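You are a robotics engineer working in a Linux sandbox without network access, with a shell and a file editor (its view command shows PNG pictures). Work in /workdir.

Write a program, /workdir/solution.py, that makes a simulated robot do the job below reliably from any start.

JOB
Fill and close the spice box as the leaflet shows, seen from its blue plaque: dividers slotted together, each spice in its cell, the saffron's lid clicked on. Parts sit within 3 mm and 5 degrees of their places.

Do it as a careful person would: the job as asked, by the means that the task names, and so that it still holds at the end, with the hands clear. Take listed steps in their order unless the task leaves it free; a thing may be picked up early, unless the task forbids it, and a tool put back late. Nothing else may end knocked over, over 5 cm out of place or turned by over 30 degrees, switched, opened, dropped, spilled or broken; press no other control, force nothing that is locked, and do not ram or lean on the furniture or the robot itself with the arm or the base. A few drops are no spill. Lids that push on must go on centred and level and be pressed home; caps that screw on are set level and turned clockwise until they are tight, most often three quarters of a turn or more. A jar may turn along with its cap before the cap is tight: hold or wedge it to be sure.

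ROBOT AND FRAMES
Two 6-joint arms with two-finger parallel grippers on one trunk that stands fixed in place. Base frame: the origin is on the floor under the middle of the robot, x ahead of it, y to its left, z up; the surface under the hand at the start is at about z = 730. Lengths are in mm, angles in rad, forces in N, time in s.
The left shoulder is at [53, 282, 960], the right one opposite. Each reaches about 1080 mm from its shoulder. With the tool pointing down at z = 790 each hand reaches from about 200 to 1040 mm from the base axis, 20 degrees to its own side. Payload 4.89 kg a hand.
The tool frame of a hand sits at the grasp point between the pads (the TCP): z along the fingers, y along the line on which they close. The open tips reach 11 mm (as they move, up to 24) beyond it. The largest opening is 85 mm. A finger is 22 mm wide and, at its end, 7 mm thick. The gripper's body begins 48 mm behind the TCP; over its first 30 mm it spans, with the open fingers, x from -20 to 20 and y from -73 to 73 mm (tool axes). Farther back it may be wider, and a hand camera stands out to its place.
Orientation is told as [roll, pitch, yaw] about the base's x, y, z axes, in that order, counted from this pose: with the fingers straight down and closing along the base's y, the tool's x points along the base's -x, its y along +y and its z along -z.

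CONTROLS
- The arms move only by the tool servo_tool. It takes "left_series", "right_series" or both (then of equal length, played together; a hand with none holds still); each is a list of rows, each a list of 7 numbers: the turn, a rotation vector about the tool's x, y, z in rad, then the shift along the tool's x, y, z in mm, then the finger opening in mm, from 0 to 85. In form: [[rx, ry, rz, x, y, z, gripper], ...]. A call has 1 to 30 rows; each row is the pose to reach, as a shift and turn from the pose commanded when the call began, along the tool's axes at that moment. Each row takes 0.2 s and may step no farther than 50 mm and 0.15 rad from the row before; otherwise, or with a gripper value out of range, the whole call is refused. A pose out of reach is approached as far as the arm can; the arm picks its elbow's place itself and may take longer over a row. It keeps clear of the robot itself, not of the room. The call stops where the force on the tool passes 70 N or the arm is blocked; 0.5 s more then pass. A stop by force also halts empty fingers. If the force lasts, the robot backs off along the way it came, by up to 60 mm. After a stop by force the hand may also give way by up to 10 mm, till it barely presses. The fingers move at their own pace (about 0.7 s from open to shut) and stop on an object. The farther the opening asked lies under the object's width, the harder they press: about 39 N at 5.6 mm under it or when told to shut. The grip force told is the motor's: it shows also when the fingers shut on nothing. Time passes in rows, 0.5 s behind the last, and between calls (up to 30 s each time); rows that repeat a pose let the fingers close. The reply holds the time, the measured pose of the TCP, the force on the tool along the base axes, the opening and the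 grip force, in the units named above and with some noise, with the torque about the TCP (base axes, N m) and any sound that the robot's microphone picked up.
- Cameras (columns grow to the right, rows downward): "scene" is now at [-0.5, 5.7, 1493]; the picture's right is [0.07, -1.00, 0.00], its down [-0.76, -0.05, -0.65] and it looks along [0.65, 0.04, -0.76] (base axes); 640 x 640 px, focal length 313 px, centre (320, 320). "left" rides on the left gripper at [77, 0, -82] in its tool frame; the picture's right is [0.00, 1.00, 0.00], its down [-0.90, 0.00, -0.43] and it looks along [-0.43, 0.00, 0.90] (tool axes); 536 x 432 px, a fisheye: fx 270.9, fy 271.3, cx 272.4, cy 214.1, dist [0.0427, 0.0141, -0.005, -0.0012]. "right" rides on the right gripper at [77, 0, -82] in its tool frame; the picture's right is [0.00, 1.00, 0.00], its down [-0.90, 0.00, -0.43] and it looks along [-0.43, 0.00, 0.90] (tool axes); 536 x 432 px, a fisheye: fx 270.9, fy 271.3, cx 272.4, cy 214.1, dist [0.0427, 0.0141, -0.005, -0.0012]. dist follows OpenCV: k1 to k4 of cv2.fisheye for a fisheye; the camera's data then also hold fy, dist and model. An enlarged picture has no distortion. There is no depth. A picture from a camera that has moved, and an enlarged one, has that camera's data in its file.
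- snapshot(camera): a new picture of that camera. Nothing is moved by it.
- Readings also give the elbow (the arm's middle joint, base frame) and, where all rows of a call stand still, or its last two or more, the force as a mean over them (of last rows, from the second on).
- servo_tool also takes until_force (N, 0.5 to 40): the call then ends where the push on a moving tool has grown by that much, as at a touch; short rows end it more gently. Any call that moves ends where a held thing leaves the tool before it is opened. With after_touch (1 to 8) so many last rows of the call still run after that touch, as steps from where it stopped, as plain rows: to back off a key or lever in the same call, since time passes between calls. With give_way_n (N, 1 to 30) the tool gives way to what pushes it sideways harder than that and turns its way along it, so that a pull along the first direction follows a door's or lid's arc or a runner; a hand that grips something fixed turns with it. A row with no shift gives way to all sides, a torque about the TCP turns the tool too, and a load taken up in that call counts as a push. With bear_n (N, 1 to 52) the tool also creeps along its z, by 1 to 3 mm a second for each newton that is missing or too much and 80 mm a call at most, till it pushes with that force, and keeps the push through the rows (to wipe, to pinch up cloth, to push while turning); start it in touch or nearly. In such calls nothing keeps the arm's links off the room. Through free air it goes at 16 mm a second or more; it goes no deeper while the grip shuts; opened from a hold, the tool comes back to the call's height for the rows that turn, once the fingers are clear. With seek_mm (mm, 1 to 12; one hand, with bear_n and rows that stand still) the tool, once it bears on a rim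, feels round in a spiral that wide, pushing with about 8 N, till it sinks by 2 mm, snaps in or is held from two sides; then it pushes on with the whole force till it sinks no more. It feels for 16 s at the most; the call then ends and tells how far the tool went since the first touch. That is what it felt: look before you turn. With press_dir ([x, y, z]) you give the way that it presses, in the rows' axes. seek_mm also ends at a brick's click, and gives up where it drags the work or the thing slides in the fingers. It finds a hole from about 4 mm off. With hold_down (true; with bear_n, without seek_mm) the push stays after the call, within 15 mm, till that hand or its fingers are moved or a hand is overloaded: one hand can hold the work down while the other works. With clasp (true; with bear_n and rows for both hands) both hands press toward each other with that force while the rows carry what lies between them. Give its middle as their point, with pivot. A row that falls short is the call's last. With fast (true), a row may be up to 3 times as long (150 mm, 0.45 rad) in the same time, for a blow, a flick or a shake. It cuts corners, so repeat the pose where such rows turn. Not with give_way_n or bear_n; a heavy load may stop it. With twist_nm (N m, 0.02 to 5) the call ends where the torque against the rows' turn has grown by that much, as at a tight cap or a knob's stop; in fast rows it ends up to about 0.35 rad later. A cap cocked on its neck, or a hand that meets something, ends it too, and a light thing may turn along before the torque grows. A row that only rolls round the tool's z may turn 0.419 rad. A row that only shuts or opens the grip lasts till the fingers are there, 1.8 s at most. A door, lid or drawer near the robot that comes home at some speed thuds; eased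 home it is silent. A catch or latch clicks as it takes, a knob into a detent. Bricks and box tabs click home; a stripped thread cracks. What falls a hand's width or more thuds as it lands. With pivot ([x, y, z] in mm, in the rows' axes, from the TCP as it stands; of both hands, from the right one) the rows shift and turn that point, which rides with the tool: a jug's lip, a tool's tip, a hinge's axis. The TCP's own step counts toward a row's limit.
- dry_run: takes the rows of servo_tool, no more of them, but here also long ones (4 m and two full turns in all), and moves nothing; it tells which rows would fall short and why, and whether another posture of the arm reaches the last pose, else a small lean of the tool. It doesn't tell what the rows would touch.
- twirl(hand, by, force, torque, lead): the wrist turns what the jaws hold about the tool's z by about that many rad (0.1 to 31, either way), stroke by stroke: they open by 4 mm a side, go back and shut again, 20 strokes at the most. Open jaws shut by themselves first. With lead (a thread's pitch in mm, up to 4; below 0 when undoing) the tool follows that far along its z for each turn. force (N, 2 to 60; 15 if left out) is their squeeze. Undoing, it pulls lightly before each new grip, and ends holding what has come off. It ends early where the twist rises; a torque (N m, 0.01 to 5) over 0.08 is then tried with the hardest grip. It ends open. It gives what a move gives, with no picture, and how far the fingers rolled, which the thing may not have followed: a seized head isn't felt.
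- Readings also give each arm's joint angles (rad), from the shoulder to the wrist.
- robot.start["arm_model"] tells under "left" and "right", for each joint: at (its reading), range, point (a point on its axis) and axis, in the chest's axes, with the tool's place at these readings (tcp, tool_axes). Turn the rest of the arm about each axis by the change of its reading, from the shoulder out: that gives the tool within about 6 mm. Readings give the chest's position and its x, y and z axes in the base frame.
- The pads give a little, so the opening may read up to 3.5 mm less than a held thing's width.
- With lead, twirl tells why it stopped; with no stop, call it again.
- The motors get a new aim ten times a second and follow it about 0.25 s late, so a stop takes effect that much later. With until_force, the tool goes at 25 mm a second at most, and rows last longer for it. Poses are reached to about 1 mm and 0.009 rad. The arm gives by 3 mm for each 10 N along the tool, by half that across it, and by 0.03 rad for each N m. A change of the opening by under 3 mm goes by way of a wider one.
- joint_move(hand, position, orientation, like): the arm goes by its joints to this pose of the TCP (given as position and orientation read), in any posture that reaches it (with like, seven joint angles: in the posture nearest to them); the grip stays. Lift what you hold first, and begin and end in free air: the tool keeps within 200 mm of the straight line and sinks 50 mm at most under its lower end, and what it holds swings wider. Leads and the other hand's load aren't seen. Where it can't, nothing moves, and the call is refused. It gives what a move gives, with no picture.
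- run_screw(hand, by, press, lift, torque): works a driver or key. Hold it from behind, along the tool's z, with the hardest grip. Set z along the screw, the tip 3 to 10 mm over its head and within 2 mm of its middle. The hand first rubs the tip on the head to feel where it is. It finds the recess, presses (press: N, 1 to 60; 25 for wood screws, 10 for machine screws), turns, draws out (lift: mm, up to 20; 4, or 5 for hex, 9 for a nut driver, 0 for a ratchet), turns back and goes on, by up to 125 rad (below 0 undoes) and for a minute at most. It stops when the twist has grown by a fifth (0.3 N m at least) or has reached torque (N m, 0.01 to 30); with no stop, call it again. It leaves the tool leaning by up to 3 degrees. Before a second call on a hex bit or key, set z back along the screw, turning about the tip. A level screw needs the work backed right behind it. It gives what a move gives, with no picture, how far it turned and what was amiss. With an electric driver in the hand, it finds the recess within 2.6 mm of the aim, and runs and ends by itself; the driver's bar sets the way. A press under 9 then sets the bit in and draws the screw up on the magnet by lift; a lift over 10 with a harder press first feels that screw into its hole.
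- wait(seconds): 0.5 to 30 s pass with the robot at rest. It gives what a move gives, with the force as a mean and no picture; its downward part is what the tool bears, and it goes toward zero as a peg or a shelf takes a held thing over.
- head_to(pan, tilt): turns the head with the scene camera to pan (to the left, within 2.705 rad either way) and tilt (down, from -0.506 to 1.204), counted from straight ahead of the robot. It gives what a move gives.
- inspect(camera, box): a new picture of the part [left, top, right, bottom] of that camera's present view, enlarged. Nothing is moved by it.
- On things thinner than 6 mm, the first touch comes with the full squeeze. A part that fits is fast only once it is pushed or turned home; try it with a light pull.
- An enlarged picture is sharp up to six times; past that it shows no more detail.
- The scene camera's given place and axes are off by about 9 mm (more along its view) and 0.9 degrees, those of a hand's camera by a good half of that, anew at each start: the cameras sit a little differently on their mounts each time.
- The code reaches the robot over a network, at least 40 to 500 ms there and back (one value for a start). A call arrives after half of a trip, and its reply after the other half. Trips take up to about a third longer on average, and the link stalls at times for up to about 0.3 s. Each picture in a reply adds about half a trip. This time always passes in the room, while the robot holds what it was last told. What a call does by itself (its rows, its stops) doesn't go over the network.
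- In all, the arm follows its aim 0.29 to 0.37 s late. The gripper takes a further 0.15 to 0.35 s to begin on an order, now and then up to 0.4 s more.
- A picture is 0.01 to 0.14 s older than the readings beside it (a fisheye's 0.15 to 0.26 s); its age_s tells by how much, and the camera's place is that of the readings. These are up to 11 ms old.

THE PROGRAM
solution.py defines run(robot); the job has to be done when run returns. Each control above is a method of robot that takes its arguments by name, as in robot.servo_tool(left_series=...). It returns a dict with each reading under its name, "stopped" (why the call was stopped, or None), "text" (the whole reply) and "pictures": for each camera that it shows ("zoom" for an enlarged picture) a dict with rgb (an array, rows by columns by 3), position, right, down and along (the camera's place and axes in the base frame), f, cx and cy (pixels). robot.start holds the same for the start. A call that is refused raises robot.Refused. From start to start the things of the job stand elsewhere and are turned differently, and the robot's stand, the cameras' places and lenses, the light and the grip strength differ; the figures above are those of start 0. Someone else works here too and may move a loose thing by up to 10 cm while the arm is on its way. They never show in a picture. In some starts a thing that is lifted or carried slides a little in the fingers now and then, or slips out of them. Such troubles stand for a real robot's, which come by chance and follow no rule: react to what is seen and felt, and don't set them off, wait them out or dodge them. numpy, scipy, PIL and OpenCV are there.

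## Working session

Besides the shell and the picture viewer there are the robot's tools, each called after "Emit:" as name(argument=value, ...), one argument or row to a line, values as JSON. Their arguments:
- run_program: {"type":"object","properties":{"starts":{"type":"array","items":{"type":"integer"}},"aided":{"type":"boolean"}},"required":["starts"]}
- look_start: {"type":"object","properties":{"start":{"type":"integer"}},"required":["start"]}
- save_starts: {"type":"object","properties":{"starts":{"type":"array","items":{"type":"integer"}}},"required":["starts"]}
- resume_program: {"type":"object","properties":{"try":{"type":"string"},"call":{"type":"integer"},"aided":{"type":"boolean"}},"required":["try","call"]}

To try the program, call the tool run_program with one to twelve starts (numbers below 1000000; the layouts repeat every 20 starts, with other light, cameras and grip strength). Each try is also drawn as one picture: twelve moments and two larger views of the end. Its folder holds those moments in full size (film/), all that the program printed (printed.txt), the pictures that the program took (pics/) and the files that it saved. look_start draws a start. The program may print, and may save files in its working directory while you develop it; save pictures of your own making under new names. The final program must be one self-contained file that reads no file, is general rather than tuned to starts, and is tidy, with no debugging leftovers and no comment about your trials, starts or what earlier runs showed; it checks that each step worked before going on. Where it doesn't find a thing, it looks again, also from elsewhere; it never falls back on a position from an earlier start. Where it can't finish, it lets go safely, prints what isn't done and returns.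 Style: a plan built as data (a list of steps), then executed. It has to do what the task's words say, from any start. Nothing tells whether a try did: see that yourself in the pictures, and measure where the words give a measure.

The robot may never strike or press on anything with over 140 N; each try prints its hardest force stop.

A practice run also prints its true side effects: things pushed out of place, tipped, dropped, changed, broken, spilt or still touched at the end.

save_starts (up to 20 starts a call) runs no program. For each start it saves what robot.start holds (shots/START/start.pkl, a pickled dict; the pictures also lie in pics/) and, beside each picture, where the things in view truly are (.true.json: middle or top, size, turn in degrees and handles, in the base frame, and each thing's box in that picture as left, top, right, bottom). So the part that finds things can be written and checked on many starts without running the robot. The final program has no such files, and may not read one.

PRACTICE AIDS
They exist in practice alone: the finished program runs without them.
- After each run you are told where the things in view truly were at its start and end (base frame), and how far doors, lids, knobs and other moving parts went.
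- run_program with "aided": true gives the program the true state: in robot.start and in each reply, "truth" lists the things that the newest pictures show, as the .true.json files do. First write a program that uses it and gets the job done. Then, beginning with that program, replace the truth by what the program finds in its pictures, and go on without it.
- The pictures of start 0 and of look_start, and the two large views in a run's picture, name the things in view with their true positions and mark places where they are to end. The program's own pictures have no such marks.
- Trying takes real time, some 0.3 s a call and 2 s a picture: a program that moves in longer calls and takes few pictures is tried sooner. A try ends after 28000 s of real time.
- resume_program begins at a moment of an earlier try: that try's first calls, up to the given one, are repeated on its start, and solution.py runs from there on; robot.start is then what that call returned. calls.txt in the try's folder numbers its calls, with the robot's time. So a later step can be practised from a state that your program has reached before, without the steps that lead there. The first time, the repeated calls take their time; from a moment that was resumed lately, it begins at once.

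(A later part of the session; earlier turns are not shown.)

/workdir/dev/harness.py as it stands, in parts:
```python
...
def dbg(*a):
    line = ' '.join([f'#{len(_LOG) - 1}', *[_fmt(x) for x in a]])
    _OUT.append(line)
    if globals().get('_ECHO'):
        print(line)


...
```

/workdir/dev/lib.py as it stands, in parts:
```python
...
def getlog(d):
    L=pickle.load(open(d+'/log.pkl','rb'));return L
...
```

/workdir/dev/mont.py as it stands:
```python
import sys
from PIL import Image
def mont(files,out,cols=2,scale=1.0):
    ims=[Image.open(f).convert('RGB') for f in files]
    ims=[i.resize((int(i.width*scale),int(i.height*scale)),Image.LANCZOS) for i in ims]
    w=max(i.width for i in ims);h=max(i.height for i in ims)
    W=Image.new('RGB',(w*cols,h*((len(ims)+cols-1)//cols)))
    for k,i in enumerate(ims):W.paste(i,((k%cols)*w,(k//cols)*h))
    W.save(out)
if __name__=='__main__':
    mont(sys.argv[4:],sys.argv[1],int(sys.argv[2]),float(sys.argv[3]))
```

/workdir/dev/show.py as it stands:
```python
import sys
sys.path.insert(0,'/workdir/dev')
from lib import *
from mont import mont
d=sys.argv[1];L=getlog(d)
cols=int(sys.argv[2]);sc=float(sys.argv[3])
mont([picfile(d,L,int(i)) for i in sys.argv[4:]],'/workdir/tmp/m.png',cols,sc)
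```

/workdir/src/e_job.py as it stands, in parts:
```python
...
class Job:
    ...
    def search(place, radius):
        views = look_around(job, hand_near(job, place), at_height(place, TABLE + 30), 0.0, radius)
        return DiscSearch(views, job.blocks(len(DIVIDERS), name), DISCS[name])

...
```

```bash
cd /workdir && for s in 63 64; do echo == $s; grep -E 'DROP|guess|close|turning|landing|odds|TRUTH|TROUBLE|CRASH' runs/028_start$s/dbg.txt | cut -c1-220 | grep -v 'guess.* 0\.[01][0-9] ' | head -70; done
```

```text
== 63
#188 DROP sumac 3 7
#188 TROUBLE lost 
#310 DROP salt 6 10
#310 TROUBLE lost 
#361 guess salt 0.51 [569.50 -85.83 773.72] [0.0053 0.646 0.763]
#371 close salt 0.43 0.49 [569.30 -86.03 773.66] [0.0207 0.657 0.754]
#371    odds 0.16
#372 TRUTH salt (((570.00, -86.00, 772.00), 41, 113.00))
#373 turning salt right [569.30 -86.03 773.66] [0.0207 0.657 0.754] [569.50 -79.82 798.68 1.539 0.600 0.0000] 54.60 48.60 -0.10
#382 landing [542.41 -198.38 778.29 -1.192 -0.1000 0.0000]
#402 guess salt 0.41 [550.57 -210.39 749.77] [0.0316 -0.0857 0.996]
#412 close salt 0.36 0.31 [550.39 -210.80 752.92] [-0.0008 0.0787 0.997]
#412 guess salt 0.27 [404.56 -355.10 798.45] [-0.0204 -0.0575 0.998]
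#427 close salt 0.15 0.13 [405.06 -353.89 803.29] [-0.0903 -0.0931 0.992]
#427 guess salt 0.26 [683.22 -278.70 804.43] [-0.159 0.0208 0.987]
#440 guess salt 0.48 [550.52 -211.07 751.82] [0.0570 0.0247 0.998]
#450 close salt 0.38 0.43 [549.17 -209.79 754.56] [0.0095 0.0181 1.000]
#450    odds 0.13
#451 TRUTH salt (((550.00, -210.00, 753.00), 0, -51.00))
#497 DROP saffron 10 14
#497 TROUBLE lost 
#559 DROP cardamom 1 5
#559 TROUBLE lost 
#620 DROP cumin 5 9
#620 TROUBLE lost 
#680 DROP chilli 5 9
#680 TROUBLE lost 
#734 guess chilli 0.33 [359.20 -68.13 752.90] [-0.0366 0.108 0.994]
#749 close chilli 0.28 0.31 [358.06 -68.63 752.20] [0.0174 0.0377 0.999]
#749 guess chilli 0.27 [638.98 75.70 793.18] [-0.203 0.979 -0.0313]
#761 close chilli 0.14 0.15 [639.82 53.97 804.53] [0.0565 -0.949 0.310]
#761 guess chilli 0.27 [573.33 -87.05 805.69] [0.0849 0.0370 0.996]
#773 close chilli 0.21 0.24 [571.64 -88.08 807.12] [-0.0199 -0.0629 0.998]
#786 guess chilli 0.37 [358.88 -67.40 751.37] [-0.0568 -0.0379 0.998]
#801 close chilli 0.28 0.37 [358.28 -67.90 752.28] [0.0099 0.0026 1.000]
#801 guess chilli 0.33 [571.54 -88.90 806.70] [-0.0067 -0.0697 0.998]
#811 close chilli 0.20 0.17 [570.44 -87.31 808.65] [-0.0520 0.0305 0.998]
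#811 guess chilli 0.31 [610.24 -36.33 818.96] [-0.600 -0.120 0.791]
#821 close chilli 0.22 0.23 [632.93 -30.44 806.15] [0.0167 0.0950 0.995]
#834 guess chilli 0.32 [552.61 -105.95 810.46] [0.0325 0.999 0.0377]
#844 close chilli 0.24 0.26 [572.02 -88.04 806.85] [-0.0034 -0.0387 0.999]
#844 guess chilli 0.22 [439.56 -401.64 754.37] [0.836 0.537 0.112]
#844 guess chilli 0.21 [505.10 -98.16 805.81] [-0.163 -0.170 0.972]
#854 guess chilli 0.27 [696.74 138.54 791.81] [0.981 0.192 -0.0331]
#866 close chilli 0.14 0.12 [666.74 135.65 794.58] [0.979 0.197 -0.0510]
#866 guess chilli 0.26 [571.63 -88.41 805.89] [-0.0432 -0.0483 0.998]
#866 guess chilli 0.26 [631.09 -32.34 804.66] [-0.0458 -0.0465 0.998]
#878 guess chilli 0.34 [803.42 -231.36 753.43] [0.0622 0.997 -0.0400]
#888 close chilli 0.15 0.24 [834.16 -239.28 754.97] [-0.205 0.971 0.119]
#888 guess chilli 0.25 [584.56 -103.01 807.75] [0.0529 0.0251 0.998]
#888 guess chilli 0.25 [799.96 -318.64 752.42] [0.0437 0.997 -0.0706]
#903 guess chilli 0.38 [482.56 410.50 755.50] [1.000 -0.0035 0.0192]
#916 close chilli 0.23 0.29 [485.41 429.64 755.06] [0.993 -0.0052 -0.121]
#916 guess chilli 0.29 [559.78 408.52 754.68] [-0.0019 1.000 -0.0156]
#926 close chilli 0.21 0.21 [572.86 413.03 746.01] [0.985 0.0913 0.147]
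#926 guess chilli 0.24 [608.32 292.45 793.42] [0.261 -0.927 0.269]
#936 guess chilli 0.36 [648.24 408.06 753.72] [0.989 -0.0875 0.116]
#946 close chilli 0.24 0.25 [644.27 417.57 750.11] [0.0114 0.967 -0.255]
#946 guess chilli 0.29 [574.78 411.53 755.93] [-0.0664 0.992 -0.104]
#956 close chilli 0.20 0.22 [572.50 416.60 751.36] [0.990 0.102 0.102]
#956 guess chilli 0.28 [732.22 425.80 757.32] [1.000 0.0114 -0.0041]
#966 close chilli 0.14 0.16 [732.48 428.32 754.77] [0.0086 0.979 0.205]
#967 TRUTH chilli (((359.00, -68.00, 753.00), 180, 145.00))
#967 TROUBLE the chilli is not to be seen 
#1023 guess chilli 0.37 [359.16 -68.40 752.82] [-0.0470 0.0243 0.999]
#1038 close chilli 0.31 0.38 [358.13 -68.23 751.75] [-0.0042 -0.0162 1.000]
#1038 guess chilli 0.29 [573.09 -88.06 806.93] [0.0818 -0.0718 0.994]
#1048 close chilli 0.20 0.23 [571.68 -88.60 806.37] [-0.0100 -0.0755 0.997]
#1048 guess chilli 0.27 [627.30 73.28 813.64] [-0.190 0.982 -0.0045]
#1060 close chilli 0.14 0.16 [637.62 54.74 805.60] [0.0393 -0.974 0.222]
== 64
#182 DROP sumac 2 6
#182 TROUBLE lost 
#307 DROP salt 6 10
#307 TROUBLE lost 
#359 guess salt 0.42 [567.31 53.66 759.22] [0.997 -0.0615 -0.0419]
#369 close salt 0.32 0.36 [570.23 55.70 758.04] [0.997 -0.0463 0.0664]
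#369 guess salt 0.24 [633.42 114.45 806.97] [0.0457 0.0607 0.997]
#381 guess salt 0.44 [567.59 55.78 762.80] [0.998 -0.0512 -0.0380]
#393 close salt 0.27 0.30 [572.60 55.66 764.16] [0.987 0.0162 0.157]
#393 guess salt 0.26 [631.60 114.88 804.24] [-0.0351 0.0772 0.996]
#393 guess salt 0.23 [803.69 -6.38 751.49] [0.0278 0.985 -0.171]
#408 guess salt 0.37 [567.68 55.44 760.57] [0.993 -0.0670 0.102]
#420 close salt 0.29 0.35 [568.27 52.91 763.57] [0.999 -0.0503 -0.0062]
#430 guess salt 0.25 [635.50 114.64 807.03] [0.0399 0.997 0.0599]
#430 guess salt 0.25 [756.85 378.48 793.92] [0.990 0.136 0.0409]
#430 guess salt 0.24 [768.59 300.43 794.26] [0.150 -0.943 0.297]
#443 guess salt 0.24 [610.31 169.23 804.28] [0.171 0.978 -0.119]
#443 guess salt 0.24 [605.26 116.99 806.04] [-0.0768 0.997 -0.0111]
#443 guess salt 0.20 [505.25 304.27 773.06] [-0.531 0.814 0.236]
#455 guess salt 0.27 [861.35 -360.80 758.85] [0.0212 0.999 -0.0255]
#465 close salt 0.11 0.10 [887.92 -367.32 755.39] [1.000 -0.0009 -0.0055]
#465 guess salt 0.23 [774.71 -353.58 755.20] [0.992 -0.0221 0.124]
#465 guess salt 0.23 [803.18 -157.19 754.60] [-0.0277 0.998 0.0537]
#478 guess salt 0.30 [594.27 -360.08 759.53] [0.0528 0.999 -0.0012]
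#488 close salt 0.11 0.10 [609.81 -366.02 752.11] [0.0077 0.994 0.110]
#488 guess salt 0.28 [609.60 -132.08 801.46] [-0.0130 0.0234 1.000]
#498 close salt 0.11 0.11 [613.23 -131.83 799.85] [0.0718 0.0280 0.997]
#498 guess salt 0.27 [423.41 -364.41 754.31] [0.0084 0.998 -0.0624]
#513 close salt 0.13 0.14 [421.94 -366.79 751.96] [-0.0089 0.992 0.123]
#514 TRUTH salt (((569.00, 56.00, 761.00), 90, -92.00))
#514 TROUBLE the salt is not to be seen 
#566 guess salt 0.43 [566.99 53.81 760.15] [0.996 -0.0552 -0.0655]
#576 close salt 0.33 0.37 [569.59 55.21 762.55] [0.998 -0.0330 0.0558]
#576 guess salt 0.24 [633.79 113.60 806.67] [0.0969 0.0741 0.993]
#588 guess salt 0.43 [567.59 55.78 762.80] [0.998 -0.0512 -0.0380]
#600 close salt 0.27 0.35 [569.10 54.76 761.86] [0.994 -0.0106 0.112]
#600 guess salt 0.20 [634.46 100.17 807.37] [0.994 -0.0035 -0.109]
#615 guess salt 0.37 [566.10 55.43 762.37] [1.000 -0.0173 -0.0100]
#627 close salt 0.33 0.37 [570.37 55.26 762.57] [0.999 -0.0367 0.0250]
#637 guess salt 0.25 [639.59 184.71 805.20] [-0.0093 0.998 0.0685]
#637 guess salt 0.25 [635.93 114.89 809.91] [0.0156 0.998 0.0669]
#637 guess salt 0.23 [750.19 295.93 794.64] [0.997 0.0702 0.0232]
#650 guess salt 0.26 [605.61 121.43 806.60] [-0.0732 0.994 0.0835]
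#660 close salt 0.19 0.22 [573.98 118.17 762.00] [-0.994 -0.0525 0.0961]
#660 guess salt 0.26 [608.00 181.68 803.64] [0.0363 0.999 -0.0162]
#660 guess salt 0.20 [483.24 290.48 773.46] [-0.546 0.810 0.216]
#672 guess salt 0.27 [872.65 -360.98 758.14] [0.0148 0.999 -0.0363]
#682 close salt 0.12 0.10 [891.83 -367.21 756.03] [0.990 -0.0137 0.141]
#682 guess salt 0.27 [781.13 -131.86 754.87] [0.0504 0.998 -0.0407]
#692 close salt 0.10 0.11 [798.45 -133.39 759.10] [-0.0127 0.995 0.0946]
#692 guess salt 0.25 [820.33 -360.28 759.95] [0.0139 1.000 -0.0242]
#705 guess salt 0.27 [602.14 -360.29 757.63] [0.0529 0.999 -0.0130]
#715 close salt 0.12 0.07 [610.70 -367.51 754.41] [0.999 -0.0305 0.0432]
#715 guess salt 0.26 [606.75 -133.88 804.31] [-0.0777 -0.0559 0.995]
#715 guess salt 0.26 [371.66 -363.95 753.21] [0.0289 0.997 -0.0652]
#716 TRUTH salt (((569.00, 56.00, 761.00), 90, -92.00))
#716 TROUBLE the salt is not to be seen 
#772 guess salt 0.34 [570.36 54.35 763.88] [0.991 -0.0694 0.118]
#786 close salt 0.30 0.40 [569.40 54.93 763.39] [0.998 -0.0431 0.0429]
#786 guess salt 0.32 [758.16 73.57 769.75] [0.626 0.0124 0.779]
#800 close salt 0.10 0.10 [779.08 73.38 755.05] [-0.124 0.992 0.0199]
#800 guess salt 0.25 [633.76 113.71 803.46] [0.0695 0.0893 0.994]
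#816 guess salt 0.37 [567.59 55.78 762.80] [0.998 -0.0512 -0.0380]
#832 close salt 0.32 0.38 [570.05 56.01 758.62] [0.997 -0.0312 0.0699]
#832 guess salt 0.25 [636.09 115.02 806.36] [0.0282 0.996 0.0841]
#832 guess salt 0.24 [865.29 8.60 753.73] [0.0530 0.997 -0.0588]
#851 guess salt 0.35 [569.03 55.45 759.26] [0.997 -0.0737 0.0128]
#867 close salt 0.29 0.42 [570.28 55.23 762.56] [0.999 -0.0364 0.0126]
#881 guess salt 0.26 [633.47 115.31 808.85] [-0.123 -0.0222 0.992]
#895 close salt 0.16 0.18 [634.58 111.57 804.58] [0.0184 -0.0280 0.999]
```

```bash
cd /workdir && for s in 63 64; do echo == $s; grep -E 'turning|landing|odds|TRUTH|TROUBLE|CRASH|held' runs/028_start$s/dbg.txt | cut -c1-220 | tail -22; done; python3 - <<'E'
import re,numpy as np
for s in (60,61,63,64):
    L=[l for l in open(f'/workdir/runs/028_start{s}/dbg.txt') if re.search('guess|close|TRUTH',l)]
    T=[];F=[];pend=[];g=None
    for l in L:
        w=l.split()
        if w[1]=='guess': g=float(w[3])
        elif w[1]=='close': pend.append((g,float(w[3]),float(w[4]),np.array(re.findall(r'\[(.*?)\]',l)[0].split(),float)))
        elif w[1]=='TRUTH':
            m=re.search(r'\(\(\(([-\d.]+), ([-\d.]+), ([-\d.]+)',l)
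            if m:
                tr=np.array(m.groups(),float)
                for p in pend: (T if np.linalg.norm(p[3]-tr)<8 else F).append((round(p[1]+p[2],2),p[0],round(np.linalg.norm(p[3]-tr),1)))
            pend=[]
    print(s,'true',sorted(T));print('   false',sorted(F)[::-1][:12],len(F))
E
```

```text
== 63
#557 held cardamom [0.406 0.664 8.81]
#559 TROUBLE lost 
#586 held cardamom [-0.956 0.226 8.49]
#618 held cumin [2.596 -0.306 8.42]
#620 TROUBLE lost 
#648 held cumin [-1.280 -0.0182 8.18]
#678 held chilli [0.0940 0.375 8.36]
#680 TROUBLE lost 
#967 TRUTH chilli (((359.00, -68.00, 753.00), 180, 145.00))
#967 TROUBLE the chilli is not to be seen 
#1252 TRUTH chilli (((359.00, -68.00, 753.00), 180, 145.00))
#1252 TROUBLE the chilli is not to be seen 
#1492 TRUTH chilli (((359.00, -68.00, 753.00), 180, 145.00))
#1492 TROUBLE the right hand did not get to its place (None) 
#1662    play right 8 {} stopped in row 4 (right hand): the held thing left the tool; the commanded pose is now the measured one [863.17 -219.63 869.39 0.0020 0.140 -0.0020] -1.40 0.04 85.00 
#1663 TRUTH chilli (((359.00, -68.00, 753.00), 180, 145.00))
#1663 TROUBLE the part slipped out of the fingers 
#1977 TRUTH chilli (((359.00, -68.00, 753.00), 180, 145.00))
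#1977 TROUBLE the chilli is not to be seen 
#2230    play right 8 {} stopped in row 4 (right hand): the held thing left the tool; the commanded pose is now the measured one [849.42 -155.77 854.45 -0.0050 0.122 -0.0050] 0.40 -0.03 84.60 
#2231 TRUTH chilli (((359.00, -68.00, 753.00), 180, 145.00))
#2231 TROUBLE the part slipped out of the fingers 
== 64
#210 held sumac [0.678 -0.414 8.44]
#242 held rose [1.146 -0.508 7.89]
#272 held nigella [1.259 0.402 6.03]
#305 held salt [1.161 -0.862 7.67]
#307 TROUBLE lost 
#514 TRUTH salt (((569.00, 56.00, 761.00), 90, -92.00))
#514 TROUBLE the salt is not to be seen 
#716 TRUTH salt (((569.00, 56.00, 761.00), 90, -92.00))
#716 TROUBLE the salt is not to be seen 
#1003 TRUTH salt (((569.00, 56.00, 761.00), 90, -92.00))
#1003 TROUBLE the salt is not to be seen 
#1065    odds 0.06
#1066 TRUTH salt (((569.00, 56.00, 761.00), 90, -92.00))
#1070 turning salt left [568.10 55.16 762.39] [0.999 -0.0389 -0.0101] [568.10 55.16 790.81 -0.0389 0.0000 0.0000] 48.23 46.23 0.00
#1076 held salt [0.0717 0.0198 27.67]
#1077    play left 8 {} stopped in row 5 (left hand): the held thing left the tool; the commanded pose is now the measured one [567.83 55.34 809.46 -0.0400 0.0020 -0.0020] 1.40 -0.00 0.10 
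#1077 TROUBLE the part slipped out of the fingers 
#1293 TRUTH salt (((569.00, 57.00, 761.00), 90, -92.00))
#1293 TROUBLE the salt is not to be seen 
#1310 held salt [1.311 -0.539 16.10]
#1311    play right 6 {} stopped in row 5 (right hand): the held thing left the tool; the commanded pose is now the measured one [566.80 48.98 815.80 0.902 0.0000 -0.0040] -0.30 0.02 0.00 
#1311 TROUBLE the part slipped out of the fingers 
60 true [(0.55, 0.28, np.float64(2.7)), (0.56, 0.4, np.float64(1.3)), (0.64, 0.4, np.float64(2.1)), (0.67, 0.39, np.float64(4.3)), (0.71, 0.42, np.float64(3.8)), (0.72, 0.27, np.float64(1.9)), (0.72, 0.38, np.float64(3.6)), (0.72, 0.41, np.float64(3.5)), (0.72, 0.42, np.float64(3.8)), (0.73, 0.4, np.float64(1.6)), (0.73, 0.41, np.float64(1.6)), (0.73, 0.42, np.float64(3.5)), (0.75, 0.27, np.float64(2.1)), (0.76, 0.28, np.float64(3.4)), (0.78, 0.41, np.float64(1.7)), (0.79, 0.42, np.float64(3.7))]
   false [(0.45, 0.3, np.float64(232.5)), (0.44, 0.31, np.float64(219.4)), (0.42, 0.29, np.float64(210.3)), (0.38, 0.3, np.float64(231.5)), (0.35, 0.34, np.float64(249.1)), (0.35, 0.3, np.float64(235.7)), (0.35, 0.3, np.float64(204.7)), (0.35, 0.26, np.float64(233.4)), (0.34, 0.28, np.float64(245.4)), (0.32, 0.32, np.float64(224.8)), (0.32, 0.27, np.float64(324.4)), (0.31, 0.31, np.float64(235.0))] 54
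61 true [(0.52, 0.31, np.float64(2.5)), (0.59, 0.33, np.float64(3.2)), (0.64, 0.33, np.float64(1.8)), (0.66, 0.31, np.float64(1.2)), (0.66, 0.33, np.float64(1.4)), (0.66, 0.34, np.float64(1.6)), (0.66, 0.35, np.float64(1.4)), (0.68, 0.33, np.float64(1.3)), (0.68, 0.33, np.float64(2.0)), (0.68, 0.34, np.float64(1.5)), (0.68, 0.35, np.float64(1.1)), (0.69, 0.31, np.float64(1.9))]
   false [(0.34, 0.35, np.float64(393.5)), (0.31, 0.29, np.float64(494.9)), (0.31, 0.28, np.float64(393.0)), (0.29, 0.31, np.float64(419.4)), (0.29, 0.29, np.float64(365.5)), (0.28, 0.34, np.float64(370.0)), (0.28, 0.28, np.float64(503.5)), (0.28, 0.26, np.float64(523.1)), (0.27, 0.36, np.float64(398.9)), (0.27, 0.31, np.float64(419.4)), (0.27, 0.28, np.float64(451.5)), (0.27, 0.27, np.float64(388.2))] 38
63 true [(0.5, 0.37, np.float64(1.8)), (0.53, 0.36, np.float64(1.0)), (0.58, 0.37, np.float64(1.2)), (0.59, 0.33, np.float64(1.4)), (0.59, 0.37, np.float64(1.3)), (0.65, 0.37, np.float64(1.0)), (0.67, 0.37, np.float64(1.5)), (0.67, 0.41, np.float64(0.9)), (0.69, 0.37, np.float64(1.5)), (0.69, 0.38, np.float64(1.5)), (0.71, 0.36, np.float64(1.0)), (0.71, 0.36, np.float64(1.2)), (0.78, 0.35, np.float64(0.9)), (0.81, 0.48, np.float64(1.8)), (0.92, 0.51, np.float64(1.8))]
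   false [(0.52, 0.38, np.float64(513.4)), (0.5, 0.38, np.float64(496.6)), (0.5, 0.32, np.float64(220.6)), (0.49, 0.36, np.float64(563.2)), (0.49, 0.35, np.float64(561.0)), (0.45, 0.35, np.float64(560.7)), (0.45, 0.31, np.float64(281.6)), (0.45, 0.3, np.float64(220.7)), (0.45, 0.29, np.float64(217.9)), (0.45, 0.27, np.float64(220.3)), (0.44, 0.34, np.float64(220.8)), (0.44, 0.29, np.float64(222.3))] 57
64 true [(0.57, 0.44, np.float64(4.8)), (0.59, 0.46, np.float64(5.1)), (0.6, 0.36, np.float64(3.3)), (0.62, 0.43, np.float64(1.5)), (0.64, 0.37, np.float64(4.1)), (0.65, 0.43, np.float64(1.6)), (0.68, 0.42, np.float64(3.2)), (0.7, 0.34, np.float64(2.6)), (0.7, 0.37, np.float64(2.2)), (0.7, 0.37, np.float64(2.6)), (0.7, 0.43, np.float64(1.8)), (0.71, 0.35, np.float64(2.2)), (0.81, 0.47, np.float64(1.9))]
   false [(0.41, 0.27, np.float64(97.6)), (0.41, 0.26, np.float64(62.4)), (0.34, 0.26, np.float64(96.4)), (0.27, 0.28, np.float64(540.2)), (0.27, 0.27, np.float64(447.7)), (0.26, 0.28, np.float64(447.9)), (0.26, 0.27, np.float64(195.8)), (0.24, 0.3, np.float64(417.9)), (0.24, 0.28, np.float64(196.5)), (0.23, 0.28, np.float64(427.5)), (0.22, 0.28, np.float64(196.8)), (0.22, 0.27, np.float64(532.3))] 19
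```

```bash
cd /workdir && awk '{n=substr($1,2)+0} n>=1066 && n<=1082' runs/028_start64/dbg.txt | cut -c1-250; awk '{n=substr($1,2)+0} n>=1296 && n<=1312' runs/028_start64/dbg.txt | cut -c1-250; echo;  awk '{n=substr($1,2)+0} n>=372 && n<=395' runs/028_start63/dbg.txt | cut -c1-250; grep -h CPU runs/028*/dbg.txt; python3 dev/show.py runs/028_start64 5 0.6 1057 1059 1061 1063 1065; python3 - <<'E'
import sys;sys.path.insert(0,'dev')
from lib import *
L=getlog('runs/028_start64');print([(i,L[i][0]) for i in range(1045,1068)])
E
```

```text
#1066 TRUTH salt (((569.00, 56.00, 761.00), 90, -92.00))
#1070 turning salt left [568.10 55.16 762.39] [0.999 -0.0389 -0.0101] [568.10 55.16 790.81 -0.0389 0.0000 0.0000] 48.23 46.23 0.00
#1071    play left 9 {} None [567.13 56.14 896.56 -0.0400 0.0040 0.0020] -0.60 -0.02 48.10 
#1072    play left 16 {'until_force': 4} None [567.23 55.94 822.46 -0.0400 0.0040 0.0020] -0.50 0.00 48.10 
#1073    play left 2 {} None [567.23 55.94 822.56 -0.0400 0.0040 0.0020] -0.50 -0.03 48.10 
#1074    play left 3 {} None [568.33 55.34 824.76 -0.0400 0.0040 0.0020] -0.40 -0.03 48.10 
#1075    play left 19 {'until_force': 2} None [568.03 55.34 789.16 -0.0400 0.0020 0.0000] -0.10 0.01 48.10 
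#1076    play left 5 {} None [568.23 55.14 790.06 -0.0400 0.0020 0.0000] 2.90 0.04 44.80 
#1076 held salt [0.0717 0.0198 27.67]
#1077    play left 8 {} stopped in row 5 (left hand): the held thing left the tool; the commanded pose is now the measured one [567.83 55.34 809.46 -0.0400 0.0020 -0.0020] 1.40 -0.00 0.10 
#1077 TROUBLE the part slipped out of the fingers 
#1078    play left 5 {} None [567.83 55.44 808.76 -0.0400 0.0020 -0.0020] 0.70 0.00 10.90 
#1079    play left 4 {} None [567.63 56.54 838.36 -0.0400 0.0020 -0.0020] 0.50 0.01 10.90 
#1080    play left 4 {} None [566.73 56.54 878.86 -0.0400 0.0020 -0.0020] 0.40 -0.00 10.90 
#1080 STEP put the salt in its cell 5
#1081    play left 10 {} None [567.63 55.64 879.06 0.900 0.0020 0.0000] 0.60 0.05 85.20 
#1082    play left 13 {'until_force': 4} None [578.73 68.24 937.56 0.899 0.0020 0.0000] 0.60 0.04 85.20 
#1296    play right 10 {} None [671.12 -22.80 936.47 0.897 0.0070 0.0000] 0.90 0.03 85.20 
#1297    play right 27 {'until_force': 4} None [577.62 67.90 939.17 0.897 0.0070 0.0000] -0.20 -0.04 85.20 
#1298    play right 2 {} None [577.72 67.80 939.17 0.897 0.0070 0.0020] -0.10 -0.03 85.20 
#1299    disc [567.33 53.56 785.39 24.91] (0.42)
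#1299 pick salt [567.33 53.56 785.39] right 0.90 0.75 0.00
#1300    play right 21 {'until_force': 4} None [567.27 52.66 840.82 0.897 0.0070 0.0020] -0.10 -0.04 85.20 
#1301    play right 2 {} None [567.17 52.56 840.82 0.897 0.0070 0.0020] 0.70 0.02 85.20 
#1302    centre [567.33 53.56 785.39] [-1.400 -5.30 0.0000] 0.56
#1304    play right 1 {} None [567.20 52.68 839.70 0.897 0.0070 0.0020] 0.50 -0.00 61.10 
#1305    play right 6 {'until_force': 4} None [564.90 47.88 815.50 0.897 0.0070 0.0020] -0.50 -0.02 61.10 
#1306    play right 2 {} None [564.80 47.88 815.40 0.897 0.0070 0.0020] 0.30 0.04 61.10 
#1307    play right 3 {} None [566.60 47.88 814.60 0.897 -0.0060 0.0020] 0.10 0.01 61.10 
#1308    play right 3 {} None [565.60 49.08 814.70 0.906 0.0000 -0.0050] 0.40 0.02 61.10 
#1309    play right 6 {'until_force': 4} None [565.30 48.78 795.20 0.906 0.0000 -0.0050] 0.40 0.01 61.10 
#1310    play right 5 {} None [566.20 49.58 801.50 0.904 -0.0070 -0.0040] 11.20 -0.08 49.60 
#1310 held salt [1.311 -0.539 16.10]
#1311    play right 6 {} stopped in row 5 (right hand): the held thing left the tool; the commanded pose is now the measured one [566.80 48.98 815.80 0.902 0.0000 -0.0040] -0.30 0.02 0.00 
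#1311 TROUBLE the part slipped out of the fingers 
#1312    play right 5 {} None [566.00 48.98 815.40 0.902 -0.0020 -0.0040] 0.00 0.01 10.90 

#372 TRUTH salt (((570.00, -86.00, 772.00), 41, 113.00))
#373 turning salt right [569.30 -86.03 773.66] [0.0207 0.657 0.754] [569.50 -79.82 798.68 1.539 0.600 0.0000] 54.60 48.60 -0.10
#374    play right 18 {} None [572.66 -17.68 892.04 1.543 0.595 0.0040] 0.00 -0.01 54.70 
#375    play right 16 {'until_force': 4} None [572.26 -60.28 830.14 1.541 0.595 0.0030] 0.70 0.01 54.70 
#376    play right 2 {} None [572.16 -60.28 830.24 1.541 0.595 0.0030] 0.10 -0.01 54.70 
#377    play right 3 {} None [569.96 -59.98 828.24 1.536 0.606 -0.0050] 0.30 -0.02 54.70 
#378    play right 19 {'until_force': 2} stopped in row 19 touch [569.46 -79.88 799.44 1.536 0.606 -0.0070] 0.90 -0.01 54.70 
#379    play right 2 {} None [569.76 -79.08 800.44 1.536 0.605 -0.0060] 0.00 -0.01 54.70 
#380    play right 5 {} None [569.86 -79.08 800.54 1.536 0.605 -0.0060] 0.90 0.00 48.30 
#380 held salt [-9.56 0.475 26.07]
#381    play right 8 {} None [569.06 -78.38 859.74 1.536 0.604 -0.0070] -1.10 -0.05 48.30 
#382 landing [542.41 -198.38 778.29 -1.192 -0.1000 0.0000]
#383    play right 27 {} None [543.86 -199.18 861.54 -1.192 0.600 0.0000] -0.10 -0.02 48.30 
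#384    play right 8 {} None [543.66 -200.08 860.14 -1.191 -0.101 0.0000] -0.50 0.03 48.30 
#385    play right 14 {'until_force': 4} None [543.46 -199.68 790.74 -1.191 -0.101 0.0000] -0.80 0.01 48.30 
#386    play right 2 {} None [543.46 -199.68 790.84 -1.191 -0.101 0.0000] -1.30 0.01 48.30 
#387    play right 25 {'until_force': 1.5} stopped in row 12 touch [544.16 -199.48 781.14 -1.191 -0.101 0.0000] 0.00 -0.10 48.30 
#388    play right 5 {} None [544.16 -199.58 781.14 -1.191 -0.101 0.0000] -0.10 0.02 59.30 
#389    play right 6 {} None [541.26 -194.28 841.04 -1.191 -0.101 0.0000] -0.80 -0.03 59.30 
#390    play right 4 {} None [541.26 -194.08 879.54 -1.191 -0.101 0.0000] -0.40 0.01 59.30 
#391    play right 1 {} None [541.86 -193.88 880.64 -1.190 -0.0020 0.0000] -0.50 0.04 59.30 
#392    play right 15 {} None [554.66 -340.78 884.24 0.0000 0.0000 0.0030] -0.50 0.03 85.20 
#394    play right 8 {} None [617.98 -275.65 871.19 0.0000 0.199 0.0000] -0.50 0.00 85.20 
CPU 1525
CPU 1412
CPU 1447
CPU 1103
[(1045, 'snapshot'), (1046, 'servo_tool'), (1047, 'inspect'), (1048, 'servo_tool'), (1049, 'inspect'), (1050, 'servo_tool'), (1051, 'inspect'), (1052, 'servo_tool'), (1053, 'inspect'), (1054, 'servo_tool'), (1055, 'inspect'), (1056, 'servo_tool'), (1057, 'inspect'), (1058, 'servo_tool'), (1059, 'inspect'), (1060, 'servo_tool'), (1061, 'inspect'), (1062, 'servo_tool'), (1063, 'inspect'), (1064, 'servo_tool'), (1065, 'inspect'), (1066, 'snapshot'), (1067, 'dry_run')]
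```

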